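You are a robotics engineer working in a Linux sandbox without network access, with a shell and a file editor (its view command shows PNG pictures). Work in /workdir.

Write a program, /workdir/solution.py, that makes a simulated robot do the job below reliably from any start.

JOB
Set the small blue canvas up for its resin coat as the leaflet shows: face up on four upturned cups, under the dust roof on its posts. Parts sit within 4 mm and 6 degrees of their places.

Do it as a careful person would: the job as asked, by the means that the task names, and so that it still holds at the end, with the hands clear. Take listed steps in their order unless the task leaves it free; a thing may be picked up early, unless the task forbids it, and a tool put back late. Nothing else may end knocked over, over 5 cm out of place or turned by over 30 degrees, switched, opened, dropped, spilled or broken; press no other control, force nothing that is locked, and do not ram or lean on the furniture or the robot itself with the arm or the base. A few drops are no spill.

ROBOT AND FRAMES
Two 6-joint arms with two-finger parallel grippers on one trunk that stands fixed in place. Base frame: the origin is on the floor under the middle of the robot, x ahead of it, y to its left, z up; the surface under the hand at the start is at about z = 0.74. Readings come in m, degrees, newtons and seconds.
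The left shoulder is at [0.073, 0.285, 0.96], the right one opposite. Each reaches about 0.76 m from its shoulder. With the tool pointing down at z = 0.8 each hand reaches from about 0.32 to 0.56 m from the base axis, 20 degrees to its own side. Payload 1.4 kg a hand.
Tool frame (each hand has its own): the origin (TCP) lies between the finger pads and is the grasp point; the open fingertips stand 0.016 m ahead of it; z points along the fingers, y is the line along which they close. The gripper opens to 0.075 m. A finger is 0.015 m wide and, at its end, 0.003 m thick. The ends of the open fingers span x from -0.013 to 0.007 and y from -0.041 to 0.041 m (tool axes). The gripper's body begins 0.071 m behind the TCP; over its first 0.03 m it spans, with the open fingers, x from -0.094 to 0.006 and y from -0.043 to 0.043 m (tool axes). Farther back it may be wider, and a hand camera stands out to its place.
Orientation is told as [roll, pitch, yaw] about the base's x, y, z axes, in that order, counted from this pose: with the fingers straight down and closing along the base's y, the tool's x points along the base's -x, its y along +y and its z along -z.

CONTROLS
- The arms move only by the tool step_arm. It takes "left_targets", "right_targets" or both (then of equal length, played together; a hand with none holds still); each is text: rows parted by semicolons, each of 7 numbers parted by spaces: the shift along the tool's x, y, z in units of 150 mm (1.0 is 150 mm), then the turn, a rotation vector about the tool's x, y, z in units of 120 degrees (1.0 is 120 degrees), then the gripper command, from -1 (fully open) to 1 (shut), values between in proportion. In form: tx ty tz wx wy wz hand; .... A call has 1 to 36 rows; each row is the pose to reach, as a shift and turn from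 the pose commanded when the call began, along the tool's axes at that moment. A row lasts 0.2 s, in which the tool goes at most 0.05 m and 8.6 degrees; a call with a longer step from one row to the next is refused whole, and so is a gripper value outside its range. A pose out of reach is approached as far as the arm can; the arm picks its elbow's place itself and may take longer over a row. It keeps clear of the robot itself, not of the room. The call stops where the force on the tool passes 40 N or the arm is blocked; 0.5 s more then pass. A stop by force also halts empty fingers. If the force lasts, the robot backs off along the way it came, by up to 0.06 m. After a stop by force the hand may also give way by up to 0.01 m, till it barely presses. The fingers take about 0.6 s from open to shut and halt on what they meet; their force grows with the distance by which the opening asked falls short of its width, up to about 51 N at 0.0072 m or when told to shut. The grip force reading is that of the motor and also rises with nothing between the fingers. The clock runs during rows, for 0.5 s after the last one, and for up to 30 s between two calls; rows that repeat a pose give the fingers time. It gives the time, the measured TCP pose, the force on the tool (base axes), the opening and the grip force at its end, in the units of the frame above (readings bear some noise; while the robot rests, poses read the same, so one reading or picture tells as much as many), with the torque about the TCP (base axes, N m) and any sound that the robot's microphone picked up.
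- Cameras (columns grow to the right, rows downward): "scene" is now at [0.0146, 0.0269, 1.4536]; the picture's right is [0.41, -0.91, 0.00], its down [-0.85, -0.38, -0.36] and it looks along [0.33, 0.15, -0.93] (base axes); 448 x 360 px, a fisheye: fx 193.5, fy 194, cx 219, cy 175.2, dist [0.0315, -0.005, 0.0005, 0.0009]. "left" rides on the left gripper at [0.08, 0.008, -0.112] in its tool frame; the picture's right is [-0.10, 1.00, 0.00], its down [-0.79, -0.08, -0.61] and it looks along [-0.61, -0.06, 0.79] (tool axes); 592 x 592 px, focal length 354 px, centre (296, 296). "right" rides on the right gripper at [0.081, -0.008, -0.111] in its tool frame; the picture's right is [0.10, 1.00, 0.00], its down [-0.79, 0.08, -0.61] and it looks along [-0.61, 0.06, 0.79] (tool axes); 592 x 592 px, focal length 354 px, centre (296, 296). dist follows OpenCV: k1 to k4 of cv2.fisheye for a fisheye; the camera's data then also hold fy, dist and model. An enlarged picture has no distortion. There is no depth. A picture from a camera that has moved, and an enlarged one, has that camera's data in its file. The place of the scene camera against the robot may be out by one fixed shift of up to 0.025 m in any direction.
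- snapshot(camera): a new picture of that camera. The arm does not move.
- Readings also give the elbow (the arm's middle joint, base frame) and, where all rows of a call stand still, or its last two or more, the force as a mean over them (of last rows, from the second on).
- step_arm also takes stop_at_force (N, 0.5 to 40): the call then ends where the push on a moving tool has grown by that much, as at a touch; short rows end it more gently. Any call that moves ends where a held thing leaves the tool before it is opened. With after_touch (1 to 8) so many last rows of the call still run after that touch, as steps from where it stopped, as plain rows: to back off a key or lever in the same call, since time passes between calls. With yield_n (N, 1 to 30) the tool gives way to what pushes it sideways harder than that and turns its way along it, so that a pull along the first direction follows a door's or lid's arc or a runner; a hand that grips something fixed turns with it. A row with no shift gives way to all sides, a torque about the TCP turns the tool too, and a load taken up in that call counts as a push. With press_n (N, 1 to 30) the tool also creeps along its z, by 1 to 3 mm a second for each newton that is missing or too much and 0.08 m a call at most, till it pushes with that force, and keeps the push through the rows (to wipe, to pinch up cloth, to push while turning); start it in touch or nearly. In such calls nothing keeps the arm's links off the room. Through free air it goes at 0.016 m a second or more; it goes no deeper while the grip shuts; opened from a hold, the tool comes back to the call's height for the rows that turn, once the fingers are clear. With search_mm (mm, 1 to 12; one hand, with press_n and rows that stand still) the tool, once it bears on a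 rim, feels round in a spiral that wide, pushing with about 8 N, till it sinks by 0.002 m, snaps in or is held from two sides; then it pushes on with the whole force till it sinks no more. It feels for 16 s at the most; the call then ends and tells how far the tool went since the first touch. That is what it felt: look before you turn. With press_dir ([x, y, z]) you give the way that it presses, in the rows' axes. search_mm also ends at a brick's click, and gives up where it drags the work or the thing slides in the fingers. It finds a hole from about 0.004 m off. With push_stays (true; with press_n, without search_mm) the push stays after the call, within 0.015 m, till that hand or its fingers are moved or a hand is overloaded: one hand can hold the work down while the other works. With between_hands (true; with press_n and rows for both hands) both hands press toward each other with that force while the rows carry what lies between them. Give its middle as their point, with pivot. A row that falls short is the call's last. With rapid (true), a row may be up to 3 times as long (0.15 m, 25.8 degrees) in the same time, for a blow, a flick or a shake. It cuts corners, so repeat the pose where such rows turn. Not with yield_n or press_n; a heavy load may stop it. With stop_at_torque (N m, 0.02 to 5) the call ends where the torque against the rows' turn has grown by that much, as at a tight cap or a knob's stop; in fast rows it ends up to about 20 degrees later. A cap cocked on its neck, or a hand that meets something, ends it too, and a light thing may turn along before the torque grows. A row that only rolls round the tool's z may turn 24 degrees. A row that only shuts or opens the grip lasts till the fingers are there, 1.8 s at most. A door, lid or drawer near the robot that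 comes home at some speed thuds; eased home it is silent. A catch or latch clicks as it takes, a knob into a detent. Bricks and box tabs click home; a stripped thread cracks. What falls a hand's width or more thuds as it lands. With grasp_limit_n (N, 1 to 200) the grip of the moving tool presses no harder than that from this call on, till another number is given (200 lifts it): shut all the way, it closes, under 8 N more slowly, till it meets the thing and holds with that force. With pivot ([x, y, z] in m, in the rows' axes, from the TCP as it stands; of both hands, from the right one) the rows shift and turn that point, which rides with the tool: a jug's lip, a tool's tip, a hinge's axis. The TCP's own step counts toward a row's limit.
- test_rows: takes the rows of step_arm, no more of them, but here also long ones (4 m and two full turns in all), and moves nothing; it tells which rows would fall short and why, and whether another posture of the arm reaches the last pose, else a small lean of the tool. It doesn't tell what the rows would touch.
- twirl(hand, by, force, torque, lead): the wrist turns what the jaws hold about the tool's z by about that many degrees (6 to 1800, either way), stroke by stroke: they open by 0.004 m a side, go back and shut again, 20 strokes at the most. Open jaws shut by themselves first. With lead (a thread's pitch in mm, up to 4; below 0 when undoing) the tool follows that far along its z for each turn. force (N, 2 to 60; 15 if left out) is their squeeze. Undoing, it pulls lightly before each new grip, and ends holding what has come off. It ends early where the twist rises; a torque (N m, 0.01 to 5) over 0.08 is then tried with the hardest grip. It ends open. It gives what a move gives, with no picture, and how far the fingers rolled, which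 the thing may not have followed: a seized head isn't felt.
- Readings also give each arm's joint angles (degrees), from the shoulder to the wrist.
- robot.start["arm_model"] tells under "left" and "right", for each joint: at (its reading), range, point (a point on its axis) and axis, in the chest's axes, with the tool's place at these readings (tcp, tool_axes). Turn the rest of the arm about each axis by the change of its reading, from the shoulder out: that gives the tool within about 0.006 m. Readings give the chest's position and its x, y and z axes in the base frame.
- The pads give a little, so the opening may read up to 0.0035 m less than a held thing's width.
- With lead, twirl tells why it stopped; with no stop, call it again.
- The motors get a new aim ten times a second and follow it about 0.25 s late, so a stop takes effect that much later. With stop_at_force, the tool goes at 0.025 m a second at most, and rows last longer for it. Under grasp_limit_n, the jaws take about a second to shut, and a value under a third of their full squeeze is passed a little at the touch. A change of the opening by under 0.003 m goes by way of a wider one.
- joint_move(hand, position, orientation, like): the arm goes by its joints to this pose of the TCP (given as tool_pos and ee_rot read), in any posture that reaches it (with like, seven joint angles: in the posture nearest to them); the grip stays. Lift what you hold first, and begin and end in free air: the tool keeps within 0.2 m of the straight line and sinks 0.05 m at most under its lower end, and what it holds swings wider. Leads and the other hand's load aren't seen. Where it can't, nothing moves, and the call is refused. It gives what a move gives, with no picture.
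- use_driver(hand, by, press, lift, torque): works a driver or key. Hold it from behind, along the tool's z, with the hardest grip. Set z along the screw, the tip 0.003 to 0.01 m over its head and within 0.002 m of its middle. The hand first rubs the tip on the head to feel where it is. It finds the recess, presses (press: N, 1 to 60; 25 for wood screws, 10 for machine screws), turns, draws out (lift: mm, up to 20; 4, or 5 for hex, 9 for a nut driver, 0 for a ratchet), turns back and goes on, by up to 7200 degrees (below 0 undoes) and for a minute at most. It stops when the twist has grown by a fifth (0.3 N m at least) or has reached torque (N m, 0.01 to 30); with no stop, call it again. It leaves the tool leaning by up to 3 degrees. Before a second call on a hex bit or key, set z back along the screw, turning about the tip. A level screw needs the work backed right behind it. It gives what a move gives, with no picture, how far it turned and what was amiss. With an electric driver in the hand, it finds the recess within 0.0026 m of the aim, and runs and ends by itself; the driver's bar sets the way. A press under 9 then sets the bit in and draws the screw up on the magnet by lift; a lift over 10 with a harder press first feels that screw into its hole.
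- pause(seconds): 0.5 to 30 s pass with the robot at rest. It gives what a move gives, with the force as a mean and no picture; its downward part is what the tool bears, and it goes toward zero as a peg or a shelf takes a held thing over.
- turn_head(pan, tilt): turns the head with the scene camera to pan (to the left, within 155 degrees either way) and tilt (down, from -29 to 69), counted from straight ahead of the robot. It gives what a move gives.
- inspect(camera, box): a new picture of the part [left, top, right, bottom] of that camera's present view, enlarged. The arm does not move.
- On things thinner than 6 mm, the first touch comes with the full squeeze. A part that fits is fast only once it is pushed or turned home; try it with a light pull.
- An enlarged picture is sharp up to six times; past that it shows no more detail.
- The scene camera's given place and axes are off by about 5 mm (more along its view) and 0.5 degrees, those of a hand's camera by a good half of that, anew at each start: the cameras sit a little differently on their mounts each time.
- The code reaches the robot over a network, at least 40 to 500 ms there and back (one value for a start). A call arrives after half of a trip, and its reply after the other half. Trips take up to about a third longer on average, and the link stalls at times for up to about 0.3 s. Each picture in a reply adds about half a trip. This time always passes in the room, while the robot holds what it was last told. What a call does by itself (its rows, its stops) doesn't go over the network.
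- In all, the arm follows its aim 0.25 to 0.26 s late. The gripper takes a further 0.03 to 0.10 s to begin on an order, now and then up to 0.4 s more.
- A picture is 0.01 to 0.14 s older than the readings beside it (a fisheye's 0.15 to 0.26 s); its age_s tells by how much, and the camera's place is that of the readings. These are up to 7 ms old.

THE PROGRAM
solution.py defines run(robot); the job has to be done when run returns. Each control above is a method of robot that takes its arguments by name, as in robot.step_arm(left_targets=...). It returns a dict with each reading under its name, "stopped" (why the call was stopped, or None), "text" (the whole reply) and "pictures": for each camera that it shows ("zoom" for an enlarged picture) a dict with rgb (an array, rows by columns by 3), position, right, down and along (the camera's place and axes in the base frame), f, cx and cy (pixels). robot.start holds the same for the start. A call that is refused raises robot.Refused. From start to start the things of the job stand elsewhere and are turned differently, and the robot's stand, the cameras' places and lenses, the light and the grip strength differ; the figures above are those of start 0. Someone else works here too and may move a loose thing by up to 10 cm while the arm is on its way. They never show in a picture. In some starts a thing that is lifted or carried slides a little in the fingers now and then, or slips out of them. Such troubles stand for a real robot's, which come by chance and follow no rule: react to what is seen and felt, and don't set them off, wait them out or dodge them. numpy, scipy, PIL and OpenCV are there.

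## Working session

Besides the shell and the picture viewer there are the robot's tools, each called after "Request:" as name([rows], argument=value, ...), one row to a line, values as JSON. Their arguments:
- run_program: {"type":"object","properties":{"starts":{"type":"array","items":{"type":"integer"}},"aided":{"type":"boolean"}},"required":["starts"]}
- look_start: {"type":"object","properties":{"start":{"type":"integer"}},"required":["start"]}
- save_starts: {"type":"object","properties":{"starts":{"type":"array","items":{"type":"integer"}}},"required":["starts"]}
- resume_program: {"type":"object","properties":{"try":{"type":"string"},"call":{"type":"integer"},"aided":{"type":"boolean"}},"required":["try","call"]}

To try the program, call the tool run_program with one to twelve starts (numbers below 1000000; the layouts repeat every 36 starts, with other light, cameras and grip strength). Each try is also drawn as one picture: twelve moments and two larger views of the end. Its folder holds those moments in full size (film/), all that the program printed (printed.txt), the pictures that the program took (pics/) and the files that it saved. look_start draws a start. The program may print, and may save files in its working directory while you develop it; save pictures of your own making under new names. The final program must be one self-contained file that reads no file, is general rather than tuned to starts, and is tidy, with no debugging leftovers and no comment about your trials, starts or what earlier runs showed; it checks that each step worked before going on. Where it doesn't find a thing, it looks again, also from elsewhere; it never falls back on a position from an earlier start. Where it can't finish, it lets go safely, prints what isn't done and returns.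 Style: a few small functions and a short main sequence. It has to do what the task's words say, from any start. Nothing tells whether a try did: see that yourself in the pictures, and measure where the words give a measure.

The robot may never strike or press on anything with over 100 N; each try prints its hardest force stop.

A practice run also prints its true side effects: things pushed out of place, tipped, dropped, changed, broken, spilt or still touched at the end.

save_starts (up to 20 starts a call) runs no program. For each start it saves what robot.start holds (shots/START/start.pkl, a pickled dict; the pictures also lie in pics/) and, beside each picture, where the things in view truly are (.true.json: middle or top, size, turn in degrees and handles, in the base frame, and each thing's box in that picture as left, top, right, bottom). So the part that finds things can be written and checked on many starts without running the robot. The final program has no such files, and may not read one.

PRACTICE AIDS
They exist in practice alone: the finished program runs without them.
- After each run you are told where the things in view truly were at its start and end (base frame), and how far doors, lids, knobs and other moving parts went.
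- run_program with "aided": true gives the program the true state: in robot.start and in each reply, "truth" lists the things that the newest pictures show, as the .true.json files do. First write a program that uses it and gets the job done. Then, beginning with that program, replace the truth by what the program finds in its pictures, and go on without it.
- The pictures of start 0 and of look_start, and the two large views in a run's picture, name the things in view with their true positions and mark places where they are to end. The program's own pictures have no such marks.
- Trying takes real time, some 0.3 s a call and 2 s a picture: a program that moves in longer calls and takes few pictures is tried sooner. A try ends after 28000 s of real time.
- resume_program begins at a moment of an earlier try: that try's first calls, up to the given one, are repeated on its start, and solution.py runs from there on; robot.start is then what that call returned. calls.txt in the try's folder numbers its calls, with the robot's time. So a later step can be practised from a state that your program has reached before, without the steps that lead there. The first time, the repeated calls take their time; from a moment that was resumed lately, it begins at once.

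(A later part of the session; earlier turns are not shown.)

```bash
cd /workdir && cat src/70_handle.py src/dev.py
```

```text
# ---------------------------------------------------------------- picking up

# name: heights of the pinch, opening on the way, grip force, width when held, lift that frees it
GRIPS = {"cup": ([.033], .07, 10, .044, .025), "post": ([.075, .087, .099], .036, 60, .012, .045),
         "roof": ([.042], .06, 60, .028, .06), "canvas": ([], FULL_OPEN, 20, CANVAS_THICK, .045)}
APPROACH = .07  # the length of the straight way to a pinch
OUTSIDE = shift(z=-.034)  # from a finger under the canvas to one clear of it
SHORT = .009  # laid this far short of its place, the canvas's far edge comes down on the cups' flat tops
TOO_HARD = 60  # a strain at which a hand would meet a joint's limit or another part


def ways(bench, way, *what):
    """How each calibrated arm would do something, the least strain first."""
    arms = [arm for arm in bench.arms.values() if arm.calibrated]
    options = [(strain, arm, *how) for arm in arms for strain, *how in [way(arm, *what)]]
    return sorted(options + [(TOO_HARD,)], key=lambda option: option[0])


def least_strain(bench, way, *what):
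    return ways(bench, way, *what)[0][0]


def easiest(bench, way, part):
    """The arm that does something with the least strain, and how it does it."""
    _, *how = ways(bench, way, part)[0]
    if not how:
        raise Trouble(f"no arm gets at the {part.name}")
    log('   easiest', how[0].side, round(_, 1))
    return how


TILTS, AROUND = np.r_[-10:85:5, 90:350:10], np.arange(-180, 180, 9)


def pinches(part):
    """Tool poses on a round part, by kind (height and tilt) and by side, and how unhandy each kind is."""
    tilts = TILTS if lean(part.at) > 20 else TILTS[TILTS < 70]
    heights, tilts = np.array(list(itertools.product(GRIPS[part.name][0], tilts))).T
    grasps = np.array([shift(z=height) @ turn("z", AROUND) @ turn("y", -tilt) @ DOWN @ inv(PINCH)
                       for height, tilt in zip(heights, tilts)])
    return grasps, np.minimum(wrap(tilts) ** 2 / 900, 4) + 20 * heights


def reaching(arm, part, at, grasps):
    """The strain of each grasp on a part at that pose: coming, holding and lifting, with its foot in sight."""
    _, opening, _, _, lift = GRIPS[part.name]
    sight = np.linspace(apply(at, [0, 0, .02]), (at @ grasps @ arm.mount)[..., :3, 3], 24)[2:12]
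    screens = arm.obstacles(part, arm.bench.the("tray"), arm.bench.the("holder"))
    hidden = np.clip(1.5 - distance(sight, screens).min(0) / .008, 0, 1.5)
    below = inv(grasps @ arm.mount) @ [0, 0, -.026, 1]
    unseen = np.maximum(np.degrees(np.arctan2(-below[..., 1], below[..., 2])) - 35, 0) * (lean(at) < 20)
    tools = [shift(z=lift) @ at @ grasps] + [at @ grasps @ shift(z=-back) for back in np.linspace(0, APPROACH, 4)]
    return arm.strain(np.array(tools), opening, part).max(0) + 6 * hidden ** 2 + .7 * unseen ** 2


def top_pinch(arm, part, *ends):
    """The easiest pinch that takes a part to its goal, or between two poses: its strain and the tool's pose on it."""
    grasps, unhandy = pinches(part)
    here, there = (reaching(arm, part, at, grasps) for at in ends or (part.at, arm.bench.goal(part)))
    alike = wrap(AROUND[:, None] - AROUND, part.period or 1) == 0
    strain = here + np.where(alike, there[:, None], np.inf).min(2) + unhandy[:, None]
    return strain.min(), grasps[np.unravel_index(strain.argmin(), strain.shape)]


def next_socket(bench, post):
    """A post's own socket or, if that is easier, a free one in which it can change hands."""
    def strain(place):
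        stops = [post.at, tray @ place] + [tray @ post.place] * (place is not post.place)
        return sum(least_strain(bench, top_pinch, post, *ends) for ends in zip(stops, stops[1:]))
    tray = bench.the("tray").at
    free = [other.place for other in bench.all("post") if not bench.seated(other, .02)]
    return min(free, key=strain) if strain(post.place) > 4 else post.place


def half_way(arm, part):
    """For a fallen part, the easiest way to lay it so that it can be stood up: strain, grasp, the tool's last pose."""
    grasps, _ = pinches(part)
    here, there = (reaching(arm, part, at, grasps) for at in (part.at, arm.bench.goal(part)))
    options = []
    for spot, heading in itertools.product((part.home[:3, 3], part.corners().mean(0)), range(0, 360, 15)):
        rest = shift(*spot[:2], TABLE + .002) @ turn("z", heading) @ FALLEN[part.name][0]
        level = grasps[:, AROUND % 180 == 0]
        laid = reaching(arm, part, rest, level)
        first, second = (strain.min(1) + laid.min(1) for strain in (here, there))
        kind = first.argmin()
        options.append(((first.min() + second.min()) / 2, grasps[kind, here[kind].argmin()],
                        rest @ level[kind, laid[kind].argmin()]))
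    return min(options, key=lambda option: option[0])


def take(arm, part, hold):
    """Shuts the fingers on a part and lifts it free."""
    _, _, force, width, lift = GRIPS[part.name]
    arm.grip(0, force, 8)
    if abs(arm.width() - width) > .006:
        raise Trouble(f"the fingers missed the {part.name}")
    arm.held, arm.source, arm.taken, arm.hold = part, arm.tool(), hold, hold
    arm.step((0, 0, lift), settle=2)


def pinch(arm, part, grasp):
    """Comes down on a part, looking twice on the way, and takes it."""
    mark = arm.bench.base(part) if part.name == "post" else part
    arm.travel(part.at @ grasp @ shift(z=-APPROACH), GRIPS[part.name][1])
    arm.register(mark, .006)
    arm.glide(part.at @ grasp @ shift(z=-.03), settle=8)
    arm.register(mark, .002)
    arm.glide(part.at @ grasp)
    hold = inv(arm.tool()) @ part.at
    take(arm, part, shift(y=-(hold @ grasp @ PINCH)[1, 3]) @ hold)  # the fingers centre it


def pick_from_above(bench, part):
    arm, grasp = easiest(bench, top_pinch, part)
    pinch(arm, part, grasp)


def tipping(at, pitch):
    """Openings, and the canvas's poses as if held, as a pitched hand shuts on its edge and so tips it up."""
    def hinge(x, degrees):
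        return shift(x) @ turn("y", degrees) @ shift(-x)
    pivot = .05 if at[2, 3] < TABLE + .04 else CANVAS_HALF  # the block's far edge, or its own on the cups
    rows = np.arange(20)
    tipped = np.interp(rows, [0, 12, 19], [-3.7, min(pitch, 8), pitch])
    askew = np.radians(pitch - tipped)
    snug = (CANVAS_THICK + .02 * np.sin(askew)) / np.cos(askew) - .005
    openings = snug + (FULL_OPEN - snug) * np.maximum(1 - rows / 12, 0)
    raised = np.array([shift(z=max(opening - CANVAS_THICK, 0) / 2) for opening in openings])
    return openings, at @ hinge(pivot, tipped) @ hinge(-CANVAS_HALF, pitch - tipped) @ raised


def edge_ways(arm, at, grasps, short=0):
    """For each pinch on the canvas lying there, or that far short of it: its strain, the best side and pitch."""
    ways = [(at @ turn("z", side) @ shift(-short), pitch) for side in range(0, 360, 90) for pitch in range(6, 30, 2)]
    strain, canvas = [], arm.bench.the("canvas")
    for way in ways:
        under, shut = tipping(*way)[1][[0, -1], None] @ grasps
        tools = np.array([under @ OUTSIDE, under, shut])
        strain.append(arm.strain(tools, FULL_OPEN, canvas, .5).max(0) + (way[1] / 13) ** 3)
    return np.min(strain, 0), [ways[i] for i in np.argmin(strain, 0)]


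def edge_pinch(arm, canvas):
    """The easiest pinch on the canvas's edge: its strain, the tool's pose on the canvas, the side and pitch."""
    slants, rolls = np.array(list(itertools.product(range(-40, 41, 5), (90, -90)))).T
    grasps = (shift(.012 - CANVAS_HALF, 0, CANVAS_THICK / 2) @ turn("z", slants) @ turn("y", 90)
              @ turn("z", rolls) @ inv(PINCH))
    here, ways = edge_ways(arm, canvas.at, grasps)
    strain = here + edge_ways(arm, arm.bench.goal(canvas), grasps, SHORT)[0] + (slants / 25) ** 2
    return strain.min(), grasps[strain.argmin()], ways[strain.argmin()]


def pick_by_edge(bench, canvas):
    """Slips a finger under the canvas and pinches its edge, with the hand as flat as the arm allows."""
    arm, grasp, way = easiest(bench, edge_pinch, canvas)
    openings, poses = tipping(*way)
    tools = poses @ grasp
    log('   way', round(yaw(way[0])), way[1], 'slant', round(np.degrees(np.arctan2(grasp[1, 2], grasp[0, 2]))))
    arm.travel(shift(z=.025) @ tools[0] @ OUTSIDE, FULL_OPEN)
    fit = bench.refit(canvas, spread=NEARBY / 2)
    if not fit.hidden and (fit.share < .45 or apart(fit.at, canvas.at) > .003):
        raise Trouble("the canvas is not where it was")
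    arm.glide(tools[0] @ OUTSIDE, settle=12)
    lead = arm.lead()
    arm.glide(lead @ tools[0], .005, 10)
    arm.glide(lead @ tools, settle=4, opening=openings)
    take(arm, canvas, inv(grasp))


# ---------------------------------------------------------------- putting in place

SLIDE = np.array([.002, .001, .003, 1, 2.5, 1])  # how a held part may lie off, in the tool's axes
SKEW = np.array([.005, 0, .005, .7, 4, .7])  # the same for the canvas, as the head sees it
INWARD = [.0017, .0017, .003, 0]  # a post's aim on each try; a foot that meets the rim slides outward


def fit_held(arm, views, hold, spread):
    """Fits the held part in one view after the other."""
    at, tray, fit = arm.tool() @ hold, arm.bench.the("tray"), None
    shape, spread = arm.held.unhidden(at, arm.bench.parts), about(inv(hold) @ PINCH, spread)
    for view in views:
        fit = Fit(view, shape, at, np.c_[spread, about(inv(at) @ tray.at, 1) @ view.doubt], fit)
        at, spread = fit.at, fit.spread
    return fit


def find_held(arm, views, spread):
    """Fits the held part as it lay in the fingers or, if that fits better, slid and swung about the pinch."""
    best = fit_held(arm, views, arm.taken, spread)
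    if best.share - best.stray / 300 < .82:
        swings, slides = np.array(list(itertools.product(range(-60, 61, 15), (0, -.008, -.016)))).T
        holds = PINCH @ turn("y", swings) @ inv(PINCH) @ arm.taken @ [shift(z=slide) for slide in slides]
        fits = [best] + [fit_held(arm, views, hold, spread * [2, 1, 2, 1, 3, 1]) for hold in holds]
        best = fits[np.argmax([fit.merit() - fit.stray / 300 for fit in fits] - np.r_[0, .08 + abs(swings) / 1000])]
    if best.share < .45:
        raise Trouble(f"the {arm.held.name} is not to be seen in the fingers")
    return best


def from_head(arm):
    """The head's view of the held part and its place, set right by the tray."""
    bench, tray = arm.bench, arm.bench.the("tray")
    view = bench.look(np.vstack([arm.held.corners(), apply(bench.goal(arm.held), np.c_[CORNERS * .03, [0] * 4])]))
    seen = bench.fit(view, tray, tray.at, NEARBY)
    if seen.share > .45:
        view.at = tray.at @ inv(seen.at) @ view.at
    elif not seen.hidden:
        raise Trouble("the tray is not where it was")
    return view


def feel(arm):
    """Looks how the held part lies in the fingers and over the tray."""
    part, bench, tray = arm.held, arm.bench, arm.bench.the("tray")
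    hand, doubt = arm.register(tray, needed=part.name == "post")
    head = from_head(arm)
    views = {"canvas": [head], "roof": [hand]}.get(part.name, [hand, head])
    head.doubt = doubt * (len(views) > 1)
    if part.name == "post":  # its width, enlarged, tells how far off its foot is
        mouth = apply(bench.goal(part), np.c_[CORNERS * .012, [SOCKET_DEPTH] * 4])
        shaft = apply(arm.tool() @ arm.hold, [(0, 0, -.004), (0, 0, .055)])
        close, _ = arm.register(tray, .001, .1, False, np.vstack([mouth, shaft]))
        hand.at, views = close.at, [close] + views
    part.at = find_held(arm, views, SKEW if part.name == "canvas" else SLIDE).at
    if part.name == "roof":
        fit = bench.fit(head, part, part.at, [.005, .005, 0, .7, .7, 4])
        part.at = fit.at if fit.share > .45 else part.at
    arm.hold = inv(arm.tool()) @ part.at


def hover(arm, target):
    arm.travel(target @ inv(arm.hold))
    arm.step((0, 0, 0), settle=10)
    feel(arm)


def bring(arm, part, height):
    """Carries a part over its place, turned the way that is easiest as it lies in the fingers."""
    turns = turn("z", np.arange(0, 360, part.period or 6))
    strain = reaching(arm, part, arm.bench.goal(part), turns @ inv(arm.hold))
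    part.stop = part.stop @ turns[strain.argmin()]
    hover(arm, shift(z=height + .018) @ arm.bench.goal(part))


def align(arm, target, tolerance):
    """Brings the held part to the target by sight; returns what is left of its offset."""
    part = arm.held
    for gains in [(1, 1)] + [(.8, .5)] * 6:
        way = to_vector(inv(part.at) @ target)
        if norm(way[3:]) > 10 or norm(way[:2]) > .025:
            raise Trouble(f"the {part.name} has slid in the fingers")
        arm.glide(part.at @ from_vector(way * np.repeat(gains, 3)) @ inv(part.at) @ arm.aimed(), .004, 16)
        feel(arm)
        miss = (part.at - target)[:3, 3]
        log('   miss', miss * 1000, to_vector(inv(part.at) @ target)[3:])
        if norm(miss[:2]) < tolerance and abs(miss[2]) < .004 and norm(to_vector(inv(part.at) @ target)[3:]) < 3:
            break
    if norm(miss[:2]) > 3 * tolerance:
        raise Trouble(f"the {part.name} does not come over its place")
    return miss


def withdraw(arm, way):
    """Shifts the tool that way, as far as the arm reaches."""
    poses = line(arm.aimed(), shift(*way) @ arm.aimed(), 10)
    poses = poses[np.minimum.accumulate(arm.slack(arm.solve(poses))) > -3]
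    if len(poses):
        arm.glide(poses, settle=2)


def release(arm, opening):
    arm.held = None
    arm.grip(opening)
    withdraw(arm, -.05 * arm.tool()[:3, 2])


def put_down(arm, tool):
    """Lowers the held part until the tool has that pose, and lets go."""
    arm.travel(shift(z=.05) @ tool)
    arm.glide(tool, .004)
    release(arm, GRIPS[arm.held.name][1])


def turn_round(bench, part):
    arm, grasp, tool = easiest(bench, half_way, part)
    pinch(arm, part, grasp)
    put_down(arm, tool)


def set_down(arm, part):
    """Sets a cup on its pad or, in two stages because of its skirt, the roof on the posts."""
    heights, drop = ([SKIRT + .012, .009], .002) if part.name == "roof" else ([.012], 0)
    bring(arm, part, heights[0])
    for height in heights:
        miss = align(arm, shift(z=height) @ arm.bench.goal(part), .002)
    arm.step((0, 0, drop - heights[-1]) - .7 * miss, .002, 8)
    log('sunk to', brief(part.at))
    release(arm, GRIPS[part.name][1])


def plant(arm, post):
    """Lowers a post into its socket, at first by little, to see that it has not met the rim."""
    bring(arm, post, SOCKET_DEPTH + .007)
    mouth = shift(z=SOCKET_DEPTH) @ arm.bench.goal(post)
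    miss = align(arm, shift(z=.007) @ mouth, .0012)
    inward = np.cross((0, 0, 1), arm.frames(arm.aim)[0][:3, 1]) * INWARD[(post.tries - 1) % len(INWARD)]
    for aside in (inward - .6 * miss, -.5 * inward, 0 * inward, 0 * inward):
        sunk = (mouth - post.at)[2, 3]
        depth, pace, play = (SOCKET_DEPTH, .002, .008) if sunk > .0035 else (.007, .001, .003)
        if apart(post.at, mouth) > play or sunk > SOCKET_DEPTH - .004:
            break
        arm.step((*aside[:2], sunk - depth), pace, 8)
        arm.register(arm.bench.the("tray"), .002, needed=False)
        post.at = arm.tool() @ arm.hold
        log('   foot', (post.at - mouth)[:3, 3] * 1000)
    if apart(post.at, mouth) > .008 or (mouth - post.at)[2, 3] < SOCKET_DEPTH / 2:
        raise Trouble("a post does not enter its socket")
    release(arm, GRIPS["post"][1])


def lay(arm, canvas):
    """Rests the canvas's far edge on the cups, a little short of its place, and lets the near edge down."""
    way = edge_ways(arm, arm.bench.goal(canvas), inv(arm.hold)[None], SHORT)[1][0]
    log('   lay', round(yaw(way[0])), way[1])
    openings, poses = tipping(*way)
    hover(arm, shift(z=.037) @ poses[-1])
    align(arm, shift(z=.012) @ poses[-1], .002)
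    tools, lead = poses[::-1] @ inv(arm.hold), arm.lead()
    arm.glide(lead @ tools[0], .002, 6)
    arm.held = None
    arm.glide(line(lead, pose(), len(tools)) @ tools, settle=10, opening=openings[::-1])
    arm.glide(arm.aimed() @ OUTSIDE, .004, 4)


def edge_push(arm, canvas):
    """The easiest push of both fingertips on the edge that is farthest out: its strain, last pose and direction."""
    goal = arm.bench.goal(canvas)
    side = min(goal @ turn("z", np.arange(0, 360, 90)), key=lambda at: (inv(at) @ canvas.at)[0, 3])
    way = max(-apply(inv(side), canvas.corners())[:, 0].min() - CANVAS_HALF, 0) + .008
    finger = np.vstack([np.linspace(FINGER[i], FINGER[i + 1], 20) for i in (0, 3, 4)]) * [1, 0, 1]
    tilts, rolls = np.array([(tilt, 0) for tilt in range(30, 75, 5)] + [(tilt, 180) for tilt in range(-30, 60, 5)]).T
    ends = side @ turn("y", -tilts) @ DOWN @ turn("z", rolls)
    x, _, z = np.moveaxis(apply(inv(side) @ ends, finger), -1, 0)
    z -= z.min(1, keepdims=True)
    front = np.where(z < .012, x, -1)
    tips = apply(inv(side) @ ends, finger)[..., 2].min(1)
    ends[:, :3, 3] = apply(side, np.c_[-CANVAS_HALF - front.max(1), 0 * tips, .006 - tips])
    overhang = np.maximum(np.where(rolls, 5, 45) - tilts, 0)
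    starts = shift(*-way * side[:3, 0]) @ ends
    strain = (arm.strain(np.array([shift(z=.035) @ starts, starts, ends]), FULL_OPEN, canvas, .7).max(0)
              + (overhang / 20) ** 2)
    return strain.min(), ends[strain.argmin()], side[:3, 0], way


def nudge(bench, canvas):
    """Slides the canvas on the cups, watched from the head, until it is square and in place that way."""
    arm, end, along, way = easiest(bench, edge_push, canvas)
    start, goal = shift(*-way * along) @ end, bench.goal(canvas)
    log('   push', along, round(way * 1000), 'tool z', end[:3, 2], 'x', end[:3, 0])
    arm.travel(shift(z=.035) @ start, FULL_OPEN)
    arm.register(bench.the("tray"), needed=False)
    arm.glide(start, .005, 8)
    way -= .005
    for _ in range(6):
        arm.step(way * along, .0015, 10)
        left = (end - arm.tool())[:3, 3] @ along
        guess = shift(*along * ((goal - canvas.at)[:3, 3] @ along - left + .001)) @ canvas.at
        fit = bench.refit(canvas, guess, 1.5 * NEARBY)
        way = min(left, (goal - fit.at)[:3, 3] @ along - .0005)
        log('   left', round(left * 1000, 1), round(way * 1000, 1))
        if way < .0007:
            break
    canvas.at = fit.at
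    arm.step(-.008 * along, settle=0)
    withdraw(arm, (0, 0, .03))


# ======== development logging (not part of the final program)
import pickle, sys, os, time, traceback
np.set_printoptions(precision=1, suppress=True, linewidth=200)
MM = np.array([1000, 1000, 1000, 1, 1, 1])
_log = open('log.txt', 'w'); _S = dict(n=0, call=0, truth=[], bench=None)
def log(*a):
    b = _S['bench']
    print(f"[{_S['call']} {b.now['time_s'] if b else 0:.0f}s]", *a, file=_log, flush=True)
def brief(at): return f"{(at[:3,3]*1000).round(1)} yaw {yaw(at):.1f} lean {lean(at):.1f}"
def _err(part, at, t):
    b = _S['bench']; tr = [x for x in _S['truth'] if x['name'] == 'drip tray']
    if tr: _S['tray'] = tr[0]
    if not b.all('tray') or 'tray' not in _S or not t['size']: return ''
    return 1000 * (apply(at, [0, 0, t['size'][2] / 2]) - apply(b.the('tray').at, [0, 0, .013]) - t['centre'] + _S['tray']['centre'])
_fit0 = Fit.__init__
def _fit(self, view, shape, guess, spread, before=None):
    _fit0(self, view, shape, guess, spread, before); views = [view]
    fr = sys._getframe(1); names = []; part = None
    while fr and len(names) < 4:
        names += [fr.f_code.co_name] * (fr.f_code.co_name not in ('fit', '<genexpr>', 'fit_held', '<listcomp>')); part = part or fr.f_locals.get('part'); fr = fr.f_back
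    if 'seek' in names or (names[0] == 'find_held' and 'holds' in sys._getframe(2 + (sys._getframe(2).f_code.co_name == '<listcomp>')).f_locals): return
    if names[0] == 'update' and (self.hidden or (self.share > .5 and apart(self.at, guess) < .002)): return
    _S['n'] += 1; nm = getattr(part, 'name', '')
    t = [x for x in _S['truth'] if nm and x['name'].split()[-1] == nm]
    t = min(t, key=lambda x: norm(np.array(x['centre'][:2]) - self.at[:2, 3])) if t else None
    log(f"  fit{_S['n']} {names[1]}/{names[0]} {nm} sh {self.share:.2f} n {self.count} {brief(self.at)} d {((self.at-guess)[:3,3]*1000).round(1)}",
        f"T {[round(c*1000) for c in t['centre']]} {t['yaw']} {t['tilt']} E {_err(part, self.at, t)}" if t else '')
    ims = []
    for v in views:
        e = shape((inv(self.at) @ v.at)[:3, 3])
        if not len(e): continue
        px = v.pixels(apply(self.at, e[:, :3])); ok = sample(v.free, px[None])[0] > 0
        img = np.ascontiguousarray(v.rgb, np.uint8).copy()
        cv2.drawContours(img, cv2.findContours(v.free, cv2.RETR_LIST, cv2.CHAIN_APPROX_SIMPLE)[0], -1, (255, 255, 0), 1)
        for p in px[ok]: cv2.circle(img, (int(p[0] * 16), int(p[1] * 16)), 12, (255, 0, 0), -1, cv2.LINE_AA, 4)
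        ims.append(np.pad(img, ((0, max(0, 592 - img.shape[0])), (0, 0), (0, 0)))[:592])
    if ims: cv2.imwrite(f"fit{_S['n']:03d}.jpg", np.hstack(ims)[..., ::-1], [cv2.IMWRITE_JPEG_QUALITY, 90])
    b = _S['bench']
    with open('fits.pkl', 'ab') as f:
        pickle.dump(dict(n=_S['n'], name=nm, by=names, guess=guess, spread=spread, at=self.at, share=self.share, truth=_S['truth'],
                     parts=[(p.name, p.at, p is part) for p in b.parts] if b else [],
                     views=[(cv2.imencode('.png', np.dstack([np.uint8(v.rgb), v.free]))[1], v.at, v.f, v.centre) for v in views]), f)
Fit.__init__ = _fit
_call0 = Bench.call
def _call(self, control, **k):
    _S['bench'] = self; _S['call'] += 1
    r = _call0(self, control, **k)
    if r.get('truth') and r.get('pictures'): _S['truth'] = r['truth']
    if hasattr(self, 'arms') and self.parts:
        with open('states.pkl', 'ab') as f:
            pickle.dump((_S['call'], dict(head=self.head, fisheye={**self.fisheye, 'rgb': None},
                parts=[{k: v for k, v in vars(p).items() if k not in ('edges', 'body', 'period', 'warmth')} for p in self.parts],
                arms={s: {**{k: v for k, v in vars(a).items() if k not in ('bench', 'lens')}, 'held': self.parts.index(a.held) if a.held else None} for s, a in self.arms.items()})), f)
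    if r.get('stopped'): log('STOPPED', control, r['stopped'])
    snd = [l for l in r['text'].splitlines() if 'sound' in l.lower() or 'heard' in l.lower()]
    if snd: log('SOUND', snd)
    return r
Bench.call = _call
def _trouble(self, *a):
    Exception.__init__(self, *a); log('TROUBLE', *a)
Trouble.__init__ = _trouble
_learn0 = Arm.learn
def _learn(self, s):
    _learn0(self, s); log('  learn', self.side, 'err', self.error * ([1] * 6 + [1000] * 3))
Arm.learn = _learn
_play0 = Arm.play
def _play(self, path, *a, **k):
    try: _play0(self, path, *a, **k)
    finally:
        n = self.bench.now; t = self.tool(); c = self.frames(self.aim)[-1]
        log(f" {sys._getframe(2).f_code.co_name}/{sys._getframe(1).f_code.co_name} {self.side[0]} n{len(path)}", t[:3, 3] * 1000, 'lag', (t - c)[:3, 3] * 1000, 'q', self.joints().round(0).astype(int),
            f"w {self.width()*1000:.1f} g {n[self.side+'_finger_force']} F", n[self.side + '_force'])
Arm.play = _play
_move0 = move
def move(bench, part, *a):
    log('==', part.name, brief(part.at), '->', brief(bench.goal(part)))
    return _move0(bench, part, *a)
_survey0 = Bench.survey
def _survey(self, *a):
    _survey0(self, *a); pickle.dump(_S['truth'], open('truth0.pkl', 'wb'))
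Bench.survey = _survey
def restore(robot):
    import base64
    st = pickle.loads(base64.b64decode(STATE)); b = Bench.__new__(Bench); b.robot = robot; b.now = robot.pause(seconds=.5); _S['call'] = CALL0 + 1
    b.head, b.fisheye, b.parts, b.arms = st['head'], {**st['fisheye'], 'rgb': np.zeros((360, 448, 3))}, [], {}
    LENS = {s: robot.snapshot(camera=s)['pictures'][s] for s in ('left', 'right', 'scene')}; robot.start['pictures'] = LENS; _S['call'] += 3
    for d in st['parts']:
        b.parts.append(Part(d['name'])); vars(b.parts[-1]).update(d)
    for s, d in st['arms'].items():
        a = b.arms[s] = Arm.__new__(Arm); vars(a).update(d); a.bench = b; a.lens = LENS[s]; a.held = None if d['held'] is None else b.parts[d['held']]
    _S['bench'] = b
    return b, [p for name in STEPS for p in sorted(b.all(name), key=lambda p: -apart(b.goal(p), links('right', np.zeros(6))[0]))]

_held0 = find_held
def find_held(arm, *a):
    f = _held0(arm, *a); d = to_vector(inv(arm.tool() @ arm.taken) @ f.at) * MM
    if norm(d[:3]) > 6 or norm(d[3:]) > 5: log(f"   SLID {arm.held.name} sh {f.share:.2f} n {f.count} stray {f.stray:.0f}", brief(f.at), d)
    return f
```

```bash
cd /workdir && ./build.sh src/dev.py && cp -r src src_ctx8 && ls -d runs/* 2>/dev/null | tail -3; ls | head -80; cat sum.py
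```

```text
runs/040_start56
runs/040_start77
runs/040_start80
__pycache__
a1.py
a10.py
a2.py
a3.py
a4.py
a5.py
a6.py
a7.py
a8.py
a9.py
b1.py
b2.py
b3.py
b4.py
b5.py
b6.py
b7.py
b8.py
b9.py
build.sh
c1.py
c2.py
c3.py
c4.py
c5.py
c6.py
cal.pkl
d1.py
d10.py
d2.py
d3.py
d4.py
d5.py
d6.py
d7.py
d8.py
d9.py
dump.py
dump.txt
e1.py
e2.py
e3.py
e4.py
e5.py
e6.py
e7.py
ed.py
ev.sh
h1.py
h10.py
h11.py
h2.py
h3.py
h4.py
h5.py
h6.py
h7.py
h8.py
h9.py
heldposts.pkl
lay.py
lg.sh
lib.py
log.txt
mkresume.py
mont.py
pics
postpicks.pkl
runs
shots
show.py
sl.sh
solution.py
src
src_ctx2
src_ctx3
src_ctx4
src_ctx5
"""sum.py PREFIX: one line per move"""
import sys,glob,re
for run in sorted(glob.glob(f'/workdir/runs/{sys.argv[1]}*')):
    print('##',run.split('/')[-1]); cur=None; L=[]
    for l in open(run+'/log.txt'):
        m=re.match(r'\[(\d+) \d+s\]\s+(.*)',l)
        if not m: continue
        c,t=m[1],' '.join(m[2].split()).replace('[ ','[')
        if t.startswith('=='): L.append([f"{c} {t.split()[1]}"]); n=0
        elif not L: 
            if 'TROUBLE' in t: print(c,t)
        elif t.startswith('easiest'): L[-1].append(t.split()[1][0]+t.split()[2])
        elif t.startswith('miss'):
            n+=1
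            if L[-1][-1].startswith('m#'): L[-1].pop()
            L[-1].append(f"m#{n}")
        elif t.startswith('foot'): L[-1].append('f'+re.sub(r'(-?\d+\.\d*)',lambda m:str(round(float(m[1]))),t[5:]))
        elif t.startswith(('way','lay ','left')): L[-1].append(t)
        elif t.startswith(('TROUBLE','STOPPED','SOUND')): L[-1].append(f'@{c} '+t[:110])
    print(' | '.join(' '.join(x) for x in L))
```

Request:
run_program(starts=[47,57,58,59,37,38,40,48], aided=true)

```text
start 47: the program ran to its end; ended at 916 s after 418 calls; force stops 0; side effects: none; picture: runs/041_start47/film.png
truly, at the start (base frame, m): drip tray middle [0.468, -0.035, 0.753], turned 78.0 degrees; riser cup middle [0.337, -0.247, 0.762], turned 161.0 degrees; riser cup middle [0.428, -0.246, 0.762], turned -94.0 degrees; riser cup middle [0.388, -0.363, 0.762], turned 26.0 degrees; small blue canvas middle [0.556, -0.245, 0.784], turned -90.0 degrees; roof post middle [0.481, -0.376, 0.804], turned -85.0 degrees; roof post middle [0.525, -0.372, 0.804], turned -85.0 degrees; roof post middle [0.569, -0.368, 0.804], turned -85.0 degrees; roof post middle [0.613, -0.365, 0.804], turned -85.0 degrees; dust roof middle [0.445, 0.263, 0.766], turned -103.0 degrees; yellow t-shirt middle [0.493, -0.631, 0.766], its own corners (two of the hem, then the upper outer ends) [[0.511, -0.639, 0.741], [0.477, -0.581, 0.741], [0.455, -0.544, 0.745], [0.559, -0.704, 0.741]], the middle of its top edge [0.492, -0.516, 0.741], 24% lying open; post holder middle [0.547, -0.37, 0.753], turned -85.0 degrees
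truly, at the end (base frame, m): drip tray middle [0.468, -0.035, 0.753], turned 78.0 degrees; riser cup middle [0.409, -0.075, 0.766], turned 180.0 degrees; riser cup middle [0.429, 0.023, 0.766], turned -64.0 degrees; small blue canvas middle [0.468, -0.034, 0.798], turned -103.0 degrees; roof post middle [0.572, 0.051, 0.804], turned -42.0 degrees; roof post middle [0.405, 0.085, 0.804], turned -24.0 degrees; roof post middle [0.529, -0.155, 0.804], turned -64.0 degrees; roof post middle [0.363, -0.12, 0.804], turned -52.0 degrees; dust roof middle [0.469, -0.035, 0.87], turned -101.0 degrees; yellow t-shirt middle [0.493, -0.631, 0.766], its own corners (two of the hem, then the upper outer ends) [[0.511, -0.639, 0.741], [0.477, -0.581, 0.741], [0.455, -0.544, 0.745], [0.559, -0.704, 0.741]], the middle of its top edge [0.492, -0.516, 0.741], 24% lying open; brown carton back bottom flap middle [0.372, 0.815, 0.751], turned to 0.0 degrees (shut 90.0, open 0.0)
truly, parts that move: brown carton right bottom flap turns from 90 (shut) to 0 (open) degrees: -0 at the start, -0 to -0 on the way, -0 at the end; brown carton back bottom flap turns from 90 (shut) to 0 (open) degrees: 0 at the start, 0 to 0 on the way, 0 at the end
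The canvas lies on its cups under the roof.

start 57: the program ran to its end; ended at 732 s after 402 calls; force stops 0; side effects: none; picture: runs/041_start57/film.png
truly, at the start (base frame, m): drip tray middle [0.364, 0.026, 0.753], turned -87.0 degrees; riser cup middle [0.311, -0.266, 0.762], turned -4.0 degrees; riser cup middle [0.227, -0.21, 0.762], turned -132.0 degrees; riser cup middle [0.232, -0.375, 0.762], turned -19.0 degrees; riser cup middle [0.358, -0.185, 0.762], turned -78.0 degrees; small blue canvas middle [0.522, -0.208, 0.784], turned -81.0 degrees; roof post middle [0.366, -0.341, 0.804], turned -92.0 degrees; roof post middle [0.41, -0.343, 0.804], turned -92.0 degrees; roof post middle [0.454, -0.344, 0.804], turned -92.0 degrees; roof post middle [0.498, -0.346, 0.804], turned -92.0 degrees; dust roof middle [0.344, 0.31, 0.766], turned 87.0 degrees; post holder middle [0.432, -0.343, 0.753], turned -92.0 degrees; canvas block middle [0.522, -0.208, 0.757], turned -81.0 degrees; coating leaflet middle [0.6, 0.124, 0.873], turned -92.0 degrees; yellow t-shirt middle [0.393, -0.581, 0.766], its own corners (two of the hem, then the upper outer ends) [[0.411, -0.589, 0.741], [0.377, -0.531, 0.741], [0.355, -0.494, 0.745], [0.459, -0.654, 0.741]], the middle of its top edge [0.392, -0.466, 0.741], 24% lying open
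truly, at the end (base frame, m): drip tray middle [0.365, 0.026, 0.753], turned -88.0 degrees; riser cup middle [0.313, 0.072, 0.766], turned 35.0 degrees; riser cup middle [0.317, -0.027, 0.766], turned -71.0 degrees; small blue canvas middle [0.362, 0.025, 0.798], turned -177.0 degrees; roof post middle [0.445, 0.134, 0.804], turned -8.0 degrees; roof post middle [0.275, 0.127, 0.804], turned -20.0 degrees; roof post middle [0.454, -0.076, 0.804], turned -57.0 degrees; roof post middle [0.285, -0.083, 0.804], turned -39.0 degrees; dust roof middle [0.365, 0.025, 0.87], turned 92.0 degrees; yellow t-shirt middle [0.393, -0.581, 0.766], its own corners (two of the hem, then the upper outer ends) [[0.411, -0.589, 0.741], [0.377, -0.531, 0.741], [0.355, -0.494, 0.745], [0.459, -0.654, 0.741]], the middle of its top edge [0.392, -0.466, 0.741], 24% lying open; red tape gun middle [0.395, 0.589, 0.769], turned 10.0 degrees; post holder middle [0.429, -0.342, 0.753], turned -91.0 degrees; brown carton back bottom flap middle [0.273, 0.865, 0.751], turned to 0.0 degrees (shut 90.0, open 0.0)
truly, parts that move: brown carton back bottom flap turns from 90 (shut) to 0 (open) degrees: 0 at the start, 0 to 0 on the way, 0 at the end; brown carton right bottom flap turns from 90 (shut) to 0 (open) degrees: -0 at the start, -0 to -0 on the way, -0 at the end; brown carton right wall turns from 90 (shut) to 0 (open) degrees: 2 at the start, 2 to 2 on the way, 2 at the end
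The canvas lies on its cups under the roof.

start 58: the program ran to its end; ended at 813 s after 418 calls; force stops 0; side effects: none; picture: runs/041_start58/film.png
truly, at the start (base frame, m): drip tray middle [0.501, -0.098, 0.753], turned -88.0 degrees; riser cup middle [0.32, -0.13, 0.762], turned 69.0 degrees; riser cup middle [0.33, -0.215, 0.762], turned 57.0 degrees; riser cup middle [0.373, -0.469, 0.762], turned -111.0 degrees; riser cup middle [0.366, -0.356, 0.762], turned 108.0 degrees; small blue canvas middle [0.506, -0.348, 0.784], turned -85.0 degrees; roof post middle [0.615, -0.492, 0.804], turned -93.0 degrees; dust roof middle [0.467, 0.173, 0.766], turned -86.0 degrees; canvas block middle [0.506, -0.348, 0.757], turned -85.0 degrees; post holder middle [0.549, -0.489, 0.753], turned -93.0 degrees
truly, at the end (base frame, m): drip tray middle [0.501, -0.098, 0.753], turned -87.0 degrees; riser cup middle [0.45, -0.052, 0.766], turned 69.0 degrees; riser cup middle [0.455, -0.151, 0.766], turned 60.0 degrees; riser cup middle [0.55, -0.046, 0.766], turned -54.0 degrees; small blue canvas middle [0.5, -0.098, 0.798], turned 2.0 degrees; roof post middle [0.581, 0.011, 0.804], turned -60.0 degrees; roof post middle [0.592, -0.199, 0.804], turned -65.0 degrees; roof post middle [0.412, 0.003, 0.804], turned -16.0 degrees; roof post middle [0.422, -0.207, 0.804], turned -60.0 degrees; dust roof middle [0.504, -0.098, 0.87], turned -86.0 degrees; brown carton back bottom flap middle [0.372, 0.715, 0.751], turned to 0.0 degrees (shut 90.0, open 0.0)
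truly, parts that move: brown carton back bottom flap turns from 90 (shut) to 0 (open) degrees: 0 at the start, 0 to 0 on the way, 0 at the end; brown carton right bottom flap turns from 90 (shut) to 0 (open) degrees: -0 at the start, -0 to -0 on the way, -0 at the end; brown carton right wall turns from 90 (shut) to 0 (open) degrees: 2 at the start, 2 to 2 on the way, 2 at the end
Trouble: a post does not enter its socket
Trouble: a post does not enter its socket
The canvas lies on its cups under the roof.

start 59: the program ran to its end; ended at 919 s after 490 calls; force stops 0; side effects: none; picture: runs/041_start59/film.png
truly, at the start (base frame, m): drip tray middle [0.481, -0.01, 0.753], turned -95.0 degrees; riser cup middle [0.346, -0.273, 0.762], turned 104.0 degrees; riser cup middle [0.321, -0.124, 0.762], turned 89.0 degrees; riser cup middle [0.393, -0.357, 0.762], turned -8.0 degrees; riser cup middle [0.431, -0.211, 0.762], turned -38.0 degrees; small blue canvas middle [0.556, -0.245, 0.784], turned -90.0 degrees; roof post middle [0.59, -0.381, 0.804], turned -87.0 degrees; roof post middle [0.633, -0.379, 0.804], turned -87.0 degrees; dust roof middle [0.449, 0.267, 0.766], turned -93.0 degrees; canvas block middle [0.556, -0.245, 0.757], turned -90.0 degrees; post holder middle [0.568, -0.382, 0.753], turned -87.0 degrees; coating leaflet middle [0.741, 0.081, 0.873], turned -91.0 degrees
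truly, at the end (base frame, m): drip tray middle [0.481, -0.01, 0.753], turned -95.0 degrees; riser cup middle [0.428, -0.055, 0.766], turned 136.0 degrees; riser cup middle [0.436, 0.044, 0.766], turned 108.0 degrees; small blue canvas middle [0.479, -0.01, 0.798], turned -95.0 degrees; roof post middle [0.574, 0.088, 0.804], turned -40.0 degrees; roof post middle [0.405, 0.101, 0.804], turned -23.0 degrees; roof post middle [0.557, -0.122, 0.804], turned -57.0 degrees; roof post middle [0.388, -0.108, 0.804], turned -52.0 degrees; dust roof middle [0.482, -0.011, 0.87], turned -95.0 degrees; yellow t-shirt middle [0.493, -0.631, 0.766], its own corners (two of the hem, then the upper outer ends) [[0.511, -0.639, 0.741], [0.477, -0.581, 0.741], [0.455, -0.544, 0.745], [0.559, -0.704, 0.741]], the middle of its top edge [0.492, -0.516, 0.741], 24% lying open; brown carton back bottom flap middle [0.372, 0.815, 0.751], turned to 0.0 degrees (shut 90.0, open 0.0)
truly, parts that move: brown carton right bottom flap turns from 90 (shut) to 0 (open) degrees: -0 at the start, -0 to -0 on the way, -0 at the end; brown carton back bottom flap turns from 90 (shut) to 0 (open) degrees: 0 at the start, 0 to 0 on the way, 0 at the end
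Trouble: the right arm stopped: stopped in row 9 (right hand): the held thing left the tool; the commanded pose is now the measured one
The canvas lies on its cups under the roof.

start 37: the program ran to its end; ended at 691 s after 375 calls; force stops 0; side effects: none; picture: runs/041_start37/film.png
truly, at the start (base frame, m): drip tray middle [0.519, -0.25, 0.753], turned 91.0 degrees; riser cup middle [0.356, -0.571, 0.762], turned 128.0 degrees; riser cup middle [0.339, -0.41, 0.762], turned 28.0 degrees; riser cup middle [0.352, -0.171, 0.762], turned -71.0 degrees; riser cup middle [0.428, -0.472, 0.762], turned 14.0 degrees; small blue canvas middle [0.578, -0.454, 0.784], turned -96.0 degrees; roof post middle [0.445, -0.592, 0.804], turned -87.0 degrees; roof post middle [0.489, -0.589, 0.804], turned -87.0 degrees; roof post middle [0.533, -0.587, 0.804], turned -87.0 degrees; roof post middle [0.577, -0.584, 0.804], turned -87.0 degrees; dust roof middle [0.46, 0.043, 0.766], turned -173.0 degrees; post holder middle [0.511, -0.588, 0.753], turned -87.0 degrees; yellow t-shirt middle [0.493, -0.831, 0.766], its own corners (two of the hem, then the upper outer ends) [[0.511, -0.839, 0.741], [0.477, -0.781, 0.741], [0.455, -0.744, 0.745], [0.559, -0.904, 0.741]], the middle of its top edge [0.492, -0.716, 0.741], 24% lying open
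truly, at the end (base frame, m): drip tray middle [0.519, -0.25, 0.753], turned 91.0 degrees; riser cup middle [0.567, -0.2, 0.766], turned -178.0 degrees; riser cup middle [0.471, -0.301, 0.766], turned 53.0 degrees; riser cup middle [0.469, -0.202, 0.766], turned -82.0 degrees; small blue canvas middle [0.518, -0.251, 0.798], turned -88.0 degrees; roof post middle [0.602, -0.144, 0.804], turned -35.0 degrees; roof post middle [0.606, -0.353, 0.804], turned -58.0 degrees; roof post middle [0.432, -0.147, 0.804], turned -42.0 degrees; roof post middle [0.436, -0.357, 0.804], turned -64.0 degrees; dust roof middle [0.518, -0.251, 0.87], turned 91.0 degrees; brown carton back bottom flap middle [0.372, 0.615, 0.751], turned to 0.0 degrees (shut 90.0, open 0.0); brown carton front bottom flap middle [0.372, 0.765, 0.742], turned to 0.0 degrees (shut 90.0, open 0.0); brown carton back wall middle [0.461, 0.615, 0.751], turned to 178.0 degrees (shut 90.0, open 0.0); brown carton left bottom flap middle [0.376, 0.8, 0.748], turned to 0.0 degrees (shut 90.0, open 0.0)
truly, parts that move: brown carton back bottom flap turns from 90 (shut) to 0 (open) degrees: 0 at the start, 0 to 0 on the way, 0 at the end; brown carton front bottom flap turns from 90 (shut) to 0 (open) degrees: 0 at the start, 0 to 0 on the way, 0 at the end; brown carton back wall turns from 90 (shut) to 0 (open) degrees: 178 at the start, 178 to 178 on the way, 178 at the end; brown carton left bottom flap turns from 90 (shut) to 0 (open) degrees: 0 at the start, 0 to 0 on the way, 0 at the end; brown carton right bottom flap turns from 90 (shut) to 0 (open) degrees: -0 at the start, -0 to -0 on the way, -0 at the end; brown carton right wall turns from 90 (shut) to 0 (open) degrees: 2 at the start, 2 to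 2 on the way, 2 at the end
The canvas lies on its cups under the roof.

start 38: the program ran to its end; ended at 711 s after 327 calls; force stops 0; side effects: none; picture: runs/041_start38/film.png
truly, at the start (base frame, m): drip tray middle [0.429, 0.034, 0.753], turned -3.0 degrees; riser cup middle [0.31, -0.139, 0.762], turned -91.0 degrees; riser cup middle [0.306, -0.259, 0.762], turned -1.0 degrees; riser cup middle [0.336, -0.333, 0.762], turned -14.0 degrees; riser cup middle [0.384, -0.177, 0.762], turned -114.0 degrees; small blue canvas middle [0.521, -0.204, 0.784], turned -93.0 degrees; roof post middle [0.431, -0.337, 0.804], turned -90.0 degrees; roof post middle [0.475, -0.336, 0.804], turned -90.0 degrees; roof post middle [0.519, -0.336, 0.804], turned -90.0 degrees; roof post middle [0.563, -0.336, 0.804], turned -90.0 degrees; dust roof middle [0.422, 0.317, 0.766], turned 167.0 degrees; yellow t-shirt middle [0.443, -0.581, 0.766], its own corners (two of the hem, then the upper outer ends) [[0.461, -0.589, 0.741], [0.427, -0.531, 0.741], [0.405, -0.494, 0.745], [0.509, -0.654, 0.741]], the middle of its top edge [0.442, -0.466, 0.741], 24% lying open; canvas block middle [0.521, -0.204, 0.757], turned -93.0 degrees; post holder middle [0.497, -0.336, 0.753], turned -90.0 degrees; coating leaflet middle [0.677, 0.111, 0.873], turned -90.0 degrees
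truly, at the end (base frame, m): drip tray middle [0.429, 0.035, 0.753], turned -3.0 degrees; riser cup middle [0.381, 0.088, 0.766], turned -88.0 degrees; riser cup middle [0.377, -0.013, 0.766], turned 32.0 degrees; riser cup middle [0.476, -0.017, 0.766], turned 49.0 degrees; small blue canvas middle [0.428, 0.041, 0.798], turned 177.0 degrees; roof post middle [0.431, -0.337, 0.804], turned -90.0 degrees; roof post middle [0.475, -0.336, 0.804], turned -90.0 degrees; roof post middle [0.519, -0.336, 0.804], turned -90.0 degrees; roof post middle [0.563, -0.336, 0.804], turned -90.0 degrees; dust roof middle [0.422, 0.317, 0.766], turned 167.0 degrees; yellow t-shirt middle [0.443, -0.581, 0.766], its own corners (two of the hem, then the upper outer ends) [[0.461, -0.589, 0.741], [0.427, -0.531, 0.741], [0.405, -0.494, 0.745], [0.509, -0.654, 0.741]], the middle of its top edge [0.442, -0.466, 0.741], 24% lying open; red tape gun middle [0.445, 0.589, 0.769], turned 10.0 degrees
truly, parts that move: brown carton right bottom flap turns from 90 (shut) to 0 (open) degrees: -0 at the start, -0 to -0 on the way, -0 at the end; brown carton back bottom flap turns from 90 (shut) to 0 (open) degrees: 0 at the start, 0 to 0 on the way, 0 at the end
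Not in place: canvas, post, post, post, post, roof

start 40: the program ran to its end; ended at 918 s after 438 calls; force stops 0; side effects: none; picture: runs/041_start40/film.png
truly, at the start (base frame, m): drip tray middle [0.406, 0.05, 0.753], turned -93.0 degrees; riser cup middle [0.237, -0.159, 0.762], turned 74.0 degrees; riser cup middle [0.276, -0.261, 0.762], turned -90.0 degrees; riser cup middle [0.268, -0.337, 0.762], turned 74.0 degrees; riser cup middle [0.654, -0.334, 0.762], turned -93.0 degrees; small blue canvas middle [0.427, -0.193, 0.784], turned -94.0 degrees; roof post middle [0.343, -0.317, 0.804], turned -89.0 degrees; roof post middle [0.387, -0.316, 0.804], turned -89.0 degrees; roof post middle [0.431, -0.315, 0.804], turned -89.0 degrees; roof post middle [0.475, -0.314, 0.804], turned -89.0 degrees; dust roof middle [0.375, 0.324, 0.766], turned -13.0 degrees; post holder middle [0.409, -0.316, 0.753], turned -89.0 degrees; coating leaflet middle [0.64, 0.082, 0.873], turned -87.0 degrees; yellow t-shirt middle [0.393, -0.581, 0.766], its own corners (two of the hem, then the upper outer ends) [[0.411, -0.589, 0.741], [0.377, -0.531, 0.741], [0.355, -0.494, 0.745], [0.459, -0.654, 0.741]], the middle of its top edge [0.392, -0.466, 0.741], 24% lying open
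truly, at the end (base frame, m): drip tray middle [0.405, 0.048, 0.753], turned -93.0 degrees; riser cup middle [0.358, 0.1, 0.766], turned 125.0 degrees; riser cup middle [0.354, 0.0, 0.766], turned -176.0 degrees; small blue canvas middle [0.404, 0.048, 0.798], turned -93.0 degrees; roof post middle [0.496, 0.149, 0.804], turned -14.0 degrees; roof post middle [0.326, 0.157, 0.804], turned -18.0 degrees; roof post middle [0.485, -0.062, 0.804], turned -50.0 degrees; roof post middle [0.315, -0.053, 0.804], turned -36.0 degrees; dust roof middle [0.407, 0.047, 0.87], turned -93.0 degrees; yellow t-shirt middle [0.393, -0.581, 0.766], its own corners (two of the hem, then the upper outer ends) [[0.411, -0.589, 0.741], [0.377, -0.531, 0.741], [0.355, -0.494, 0.745], [0.459, -0.654, 0.741]], the middle of its top edge [0.392, -0.466, 0.741], 24% lying open; red tape gun middle [0.395, 0.589, 0.769], turned 10.0 degrees; brown carton back bottom flap middle [0.273, 0.865, 0.751], turned to 0.0 degrees (shut 90.0, open 0.0); post holder middle [0.409, -0.314, 0.753], turned -88.0 degrees
truly, parts that move: brown carton back bottom flap turns from 90 (shut) to 0 (open) degrees: 0 at the start, 0 to 0 on the way, 0 at the end; brown carton right wall turns from 90 (shut) to 0 (open) degrees: 2 at the start, 2 to 2 on the way, 2 at the end; brown carton right bottom flap turns from 90 (shut) to 0 (open) degrees: -0 at the start, -0 to -0 on the way, -0 at the end
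The canvas lies on its cups under the roof.

start 48: the program ran to its end; ended at 673 s after 378 calls; force stops 0; side effects: none; picture: runs/041_start48/film.png
truly, at the start (base frame, m): drip tray middle [0.409, -0.043, 0.753], turned -93.0 degrees; riser cup middle [0.241, -0.126, 0.762], turned 69.0 degrees; riser cup middle [0.238, -0.265, 0.762], turned 51.0 degrees; riser cup middle [0.262, -0.425, 0.762], turned -40.0 degrees; riser cup middle [0.33, -0.287, 0.762], turned -25.0 degrees; small blue canvas middle [0.459, -0.3, 0.784], turned -90.0 degrees; roof post middle [0.366, -0.443, 0.804], turned -86.0 degrees; roof post middle [0.41, -0.44, 0.804], turned -86.0 degrees; roof post middle [0.454, -0.437, 0.804], turned -86.0 degrees; roof post middle [0.497, -0.434, 0.804], turned -86.0 degrees; dust roof middle [0.394, 0.233, 0.766], turned 6.0 degrees; yellow t-shirt middle [0.393, -0.681, 0.766], its own corners (two of the hem, then the upper outer ends) [[0.411, -0.689, 0.741], [0.377, -0.631, 0.741], [0.355, -0.594, 0.745], [0.459, -0.754, 0.741]], the middle of its top edge [0.392, -0.566, 0.741], 24% lying open; post holder middle [0.432, -0.439, 0.753], turned -86.0 degrees; canvas block middle [0.459, -0.3, 0.757], turned -90.0 degrees; coating leaflet middle [0.644, 0.004, 0.873], turned -89.0 degrees
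truly, at the end (base frame, m): drip tray middle [0.41, -0.043, 0.753], turned -94.0 degrees; riser cup middle [0.357, -0.091, 0.766], turned 46.0 degrees; riser cup middle [0.362, 0.009, 0.766], turned 65.0 degrees; small blue canvas middle [0.409, -0.043, 0.798], turned -94.0 degrees; roof post middle [0.501, 0.056, 0.804], turned -45.0 degrees; roof post middle [0.332, 0.067, 0.804], turned -34.0 degrees; roof post middle [0.488, -0.154, 0.804], turned -75.0 degrees; roof post middle [0.318, -0.143, 0.804], turned -35.0 degrees; dust roof middle [0.41, -0.046, 0.87], turned -93.0 degrees; brown carton back bottom flap middle [0.272, 0.765, 0.751], turned to 0.0 degrees (shut 90.0, open 0.0); yellow t-shirt middle [0.393, -0.681, 0.766], its own corners (two of the hem, then the upper outer ends) [[0.411, -0.689, 0.741], [0.377, -0.631, 0.741], [0.355, -0.594, 0.745], [0.459, -0.754, 0.741]], the middle of its top edge [0.392, -0.566, 0.741], 24% lying open; red tape gun middle [0.395, 0.489, 0.769], turned 10.0 degrees; post holder middle [0.431, -0.437, 0.753], turned -86.0 degrees; brown carton back wall middle [0.361, 0.765, 0.751], turned to 178.0 degrees (shut 90.0, open 0.0)
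truly, parts that move: brown carton back bottom flap turns from 90 (shut) to 0 (open) degrees: 0 at the start, 0 to 0 on the way, 0 at the end; brown carton back wall turns from 90 (shut) to 0 (open) degrees: 178 at the start, 178 to 178 on the way, 178 at the end; brown carton right bottom flap turns from 90 (shut) to 0 (open) degrees: -0 at the start, -0 to -0 on the way, -0 at the end; brown carton right wall turns from 90 (shut) to 0 (open) degrees: 2 at the start, 2 to 2 on the way, 2 at the end
The canvas lies on its cups under the roof.
```

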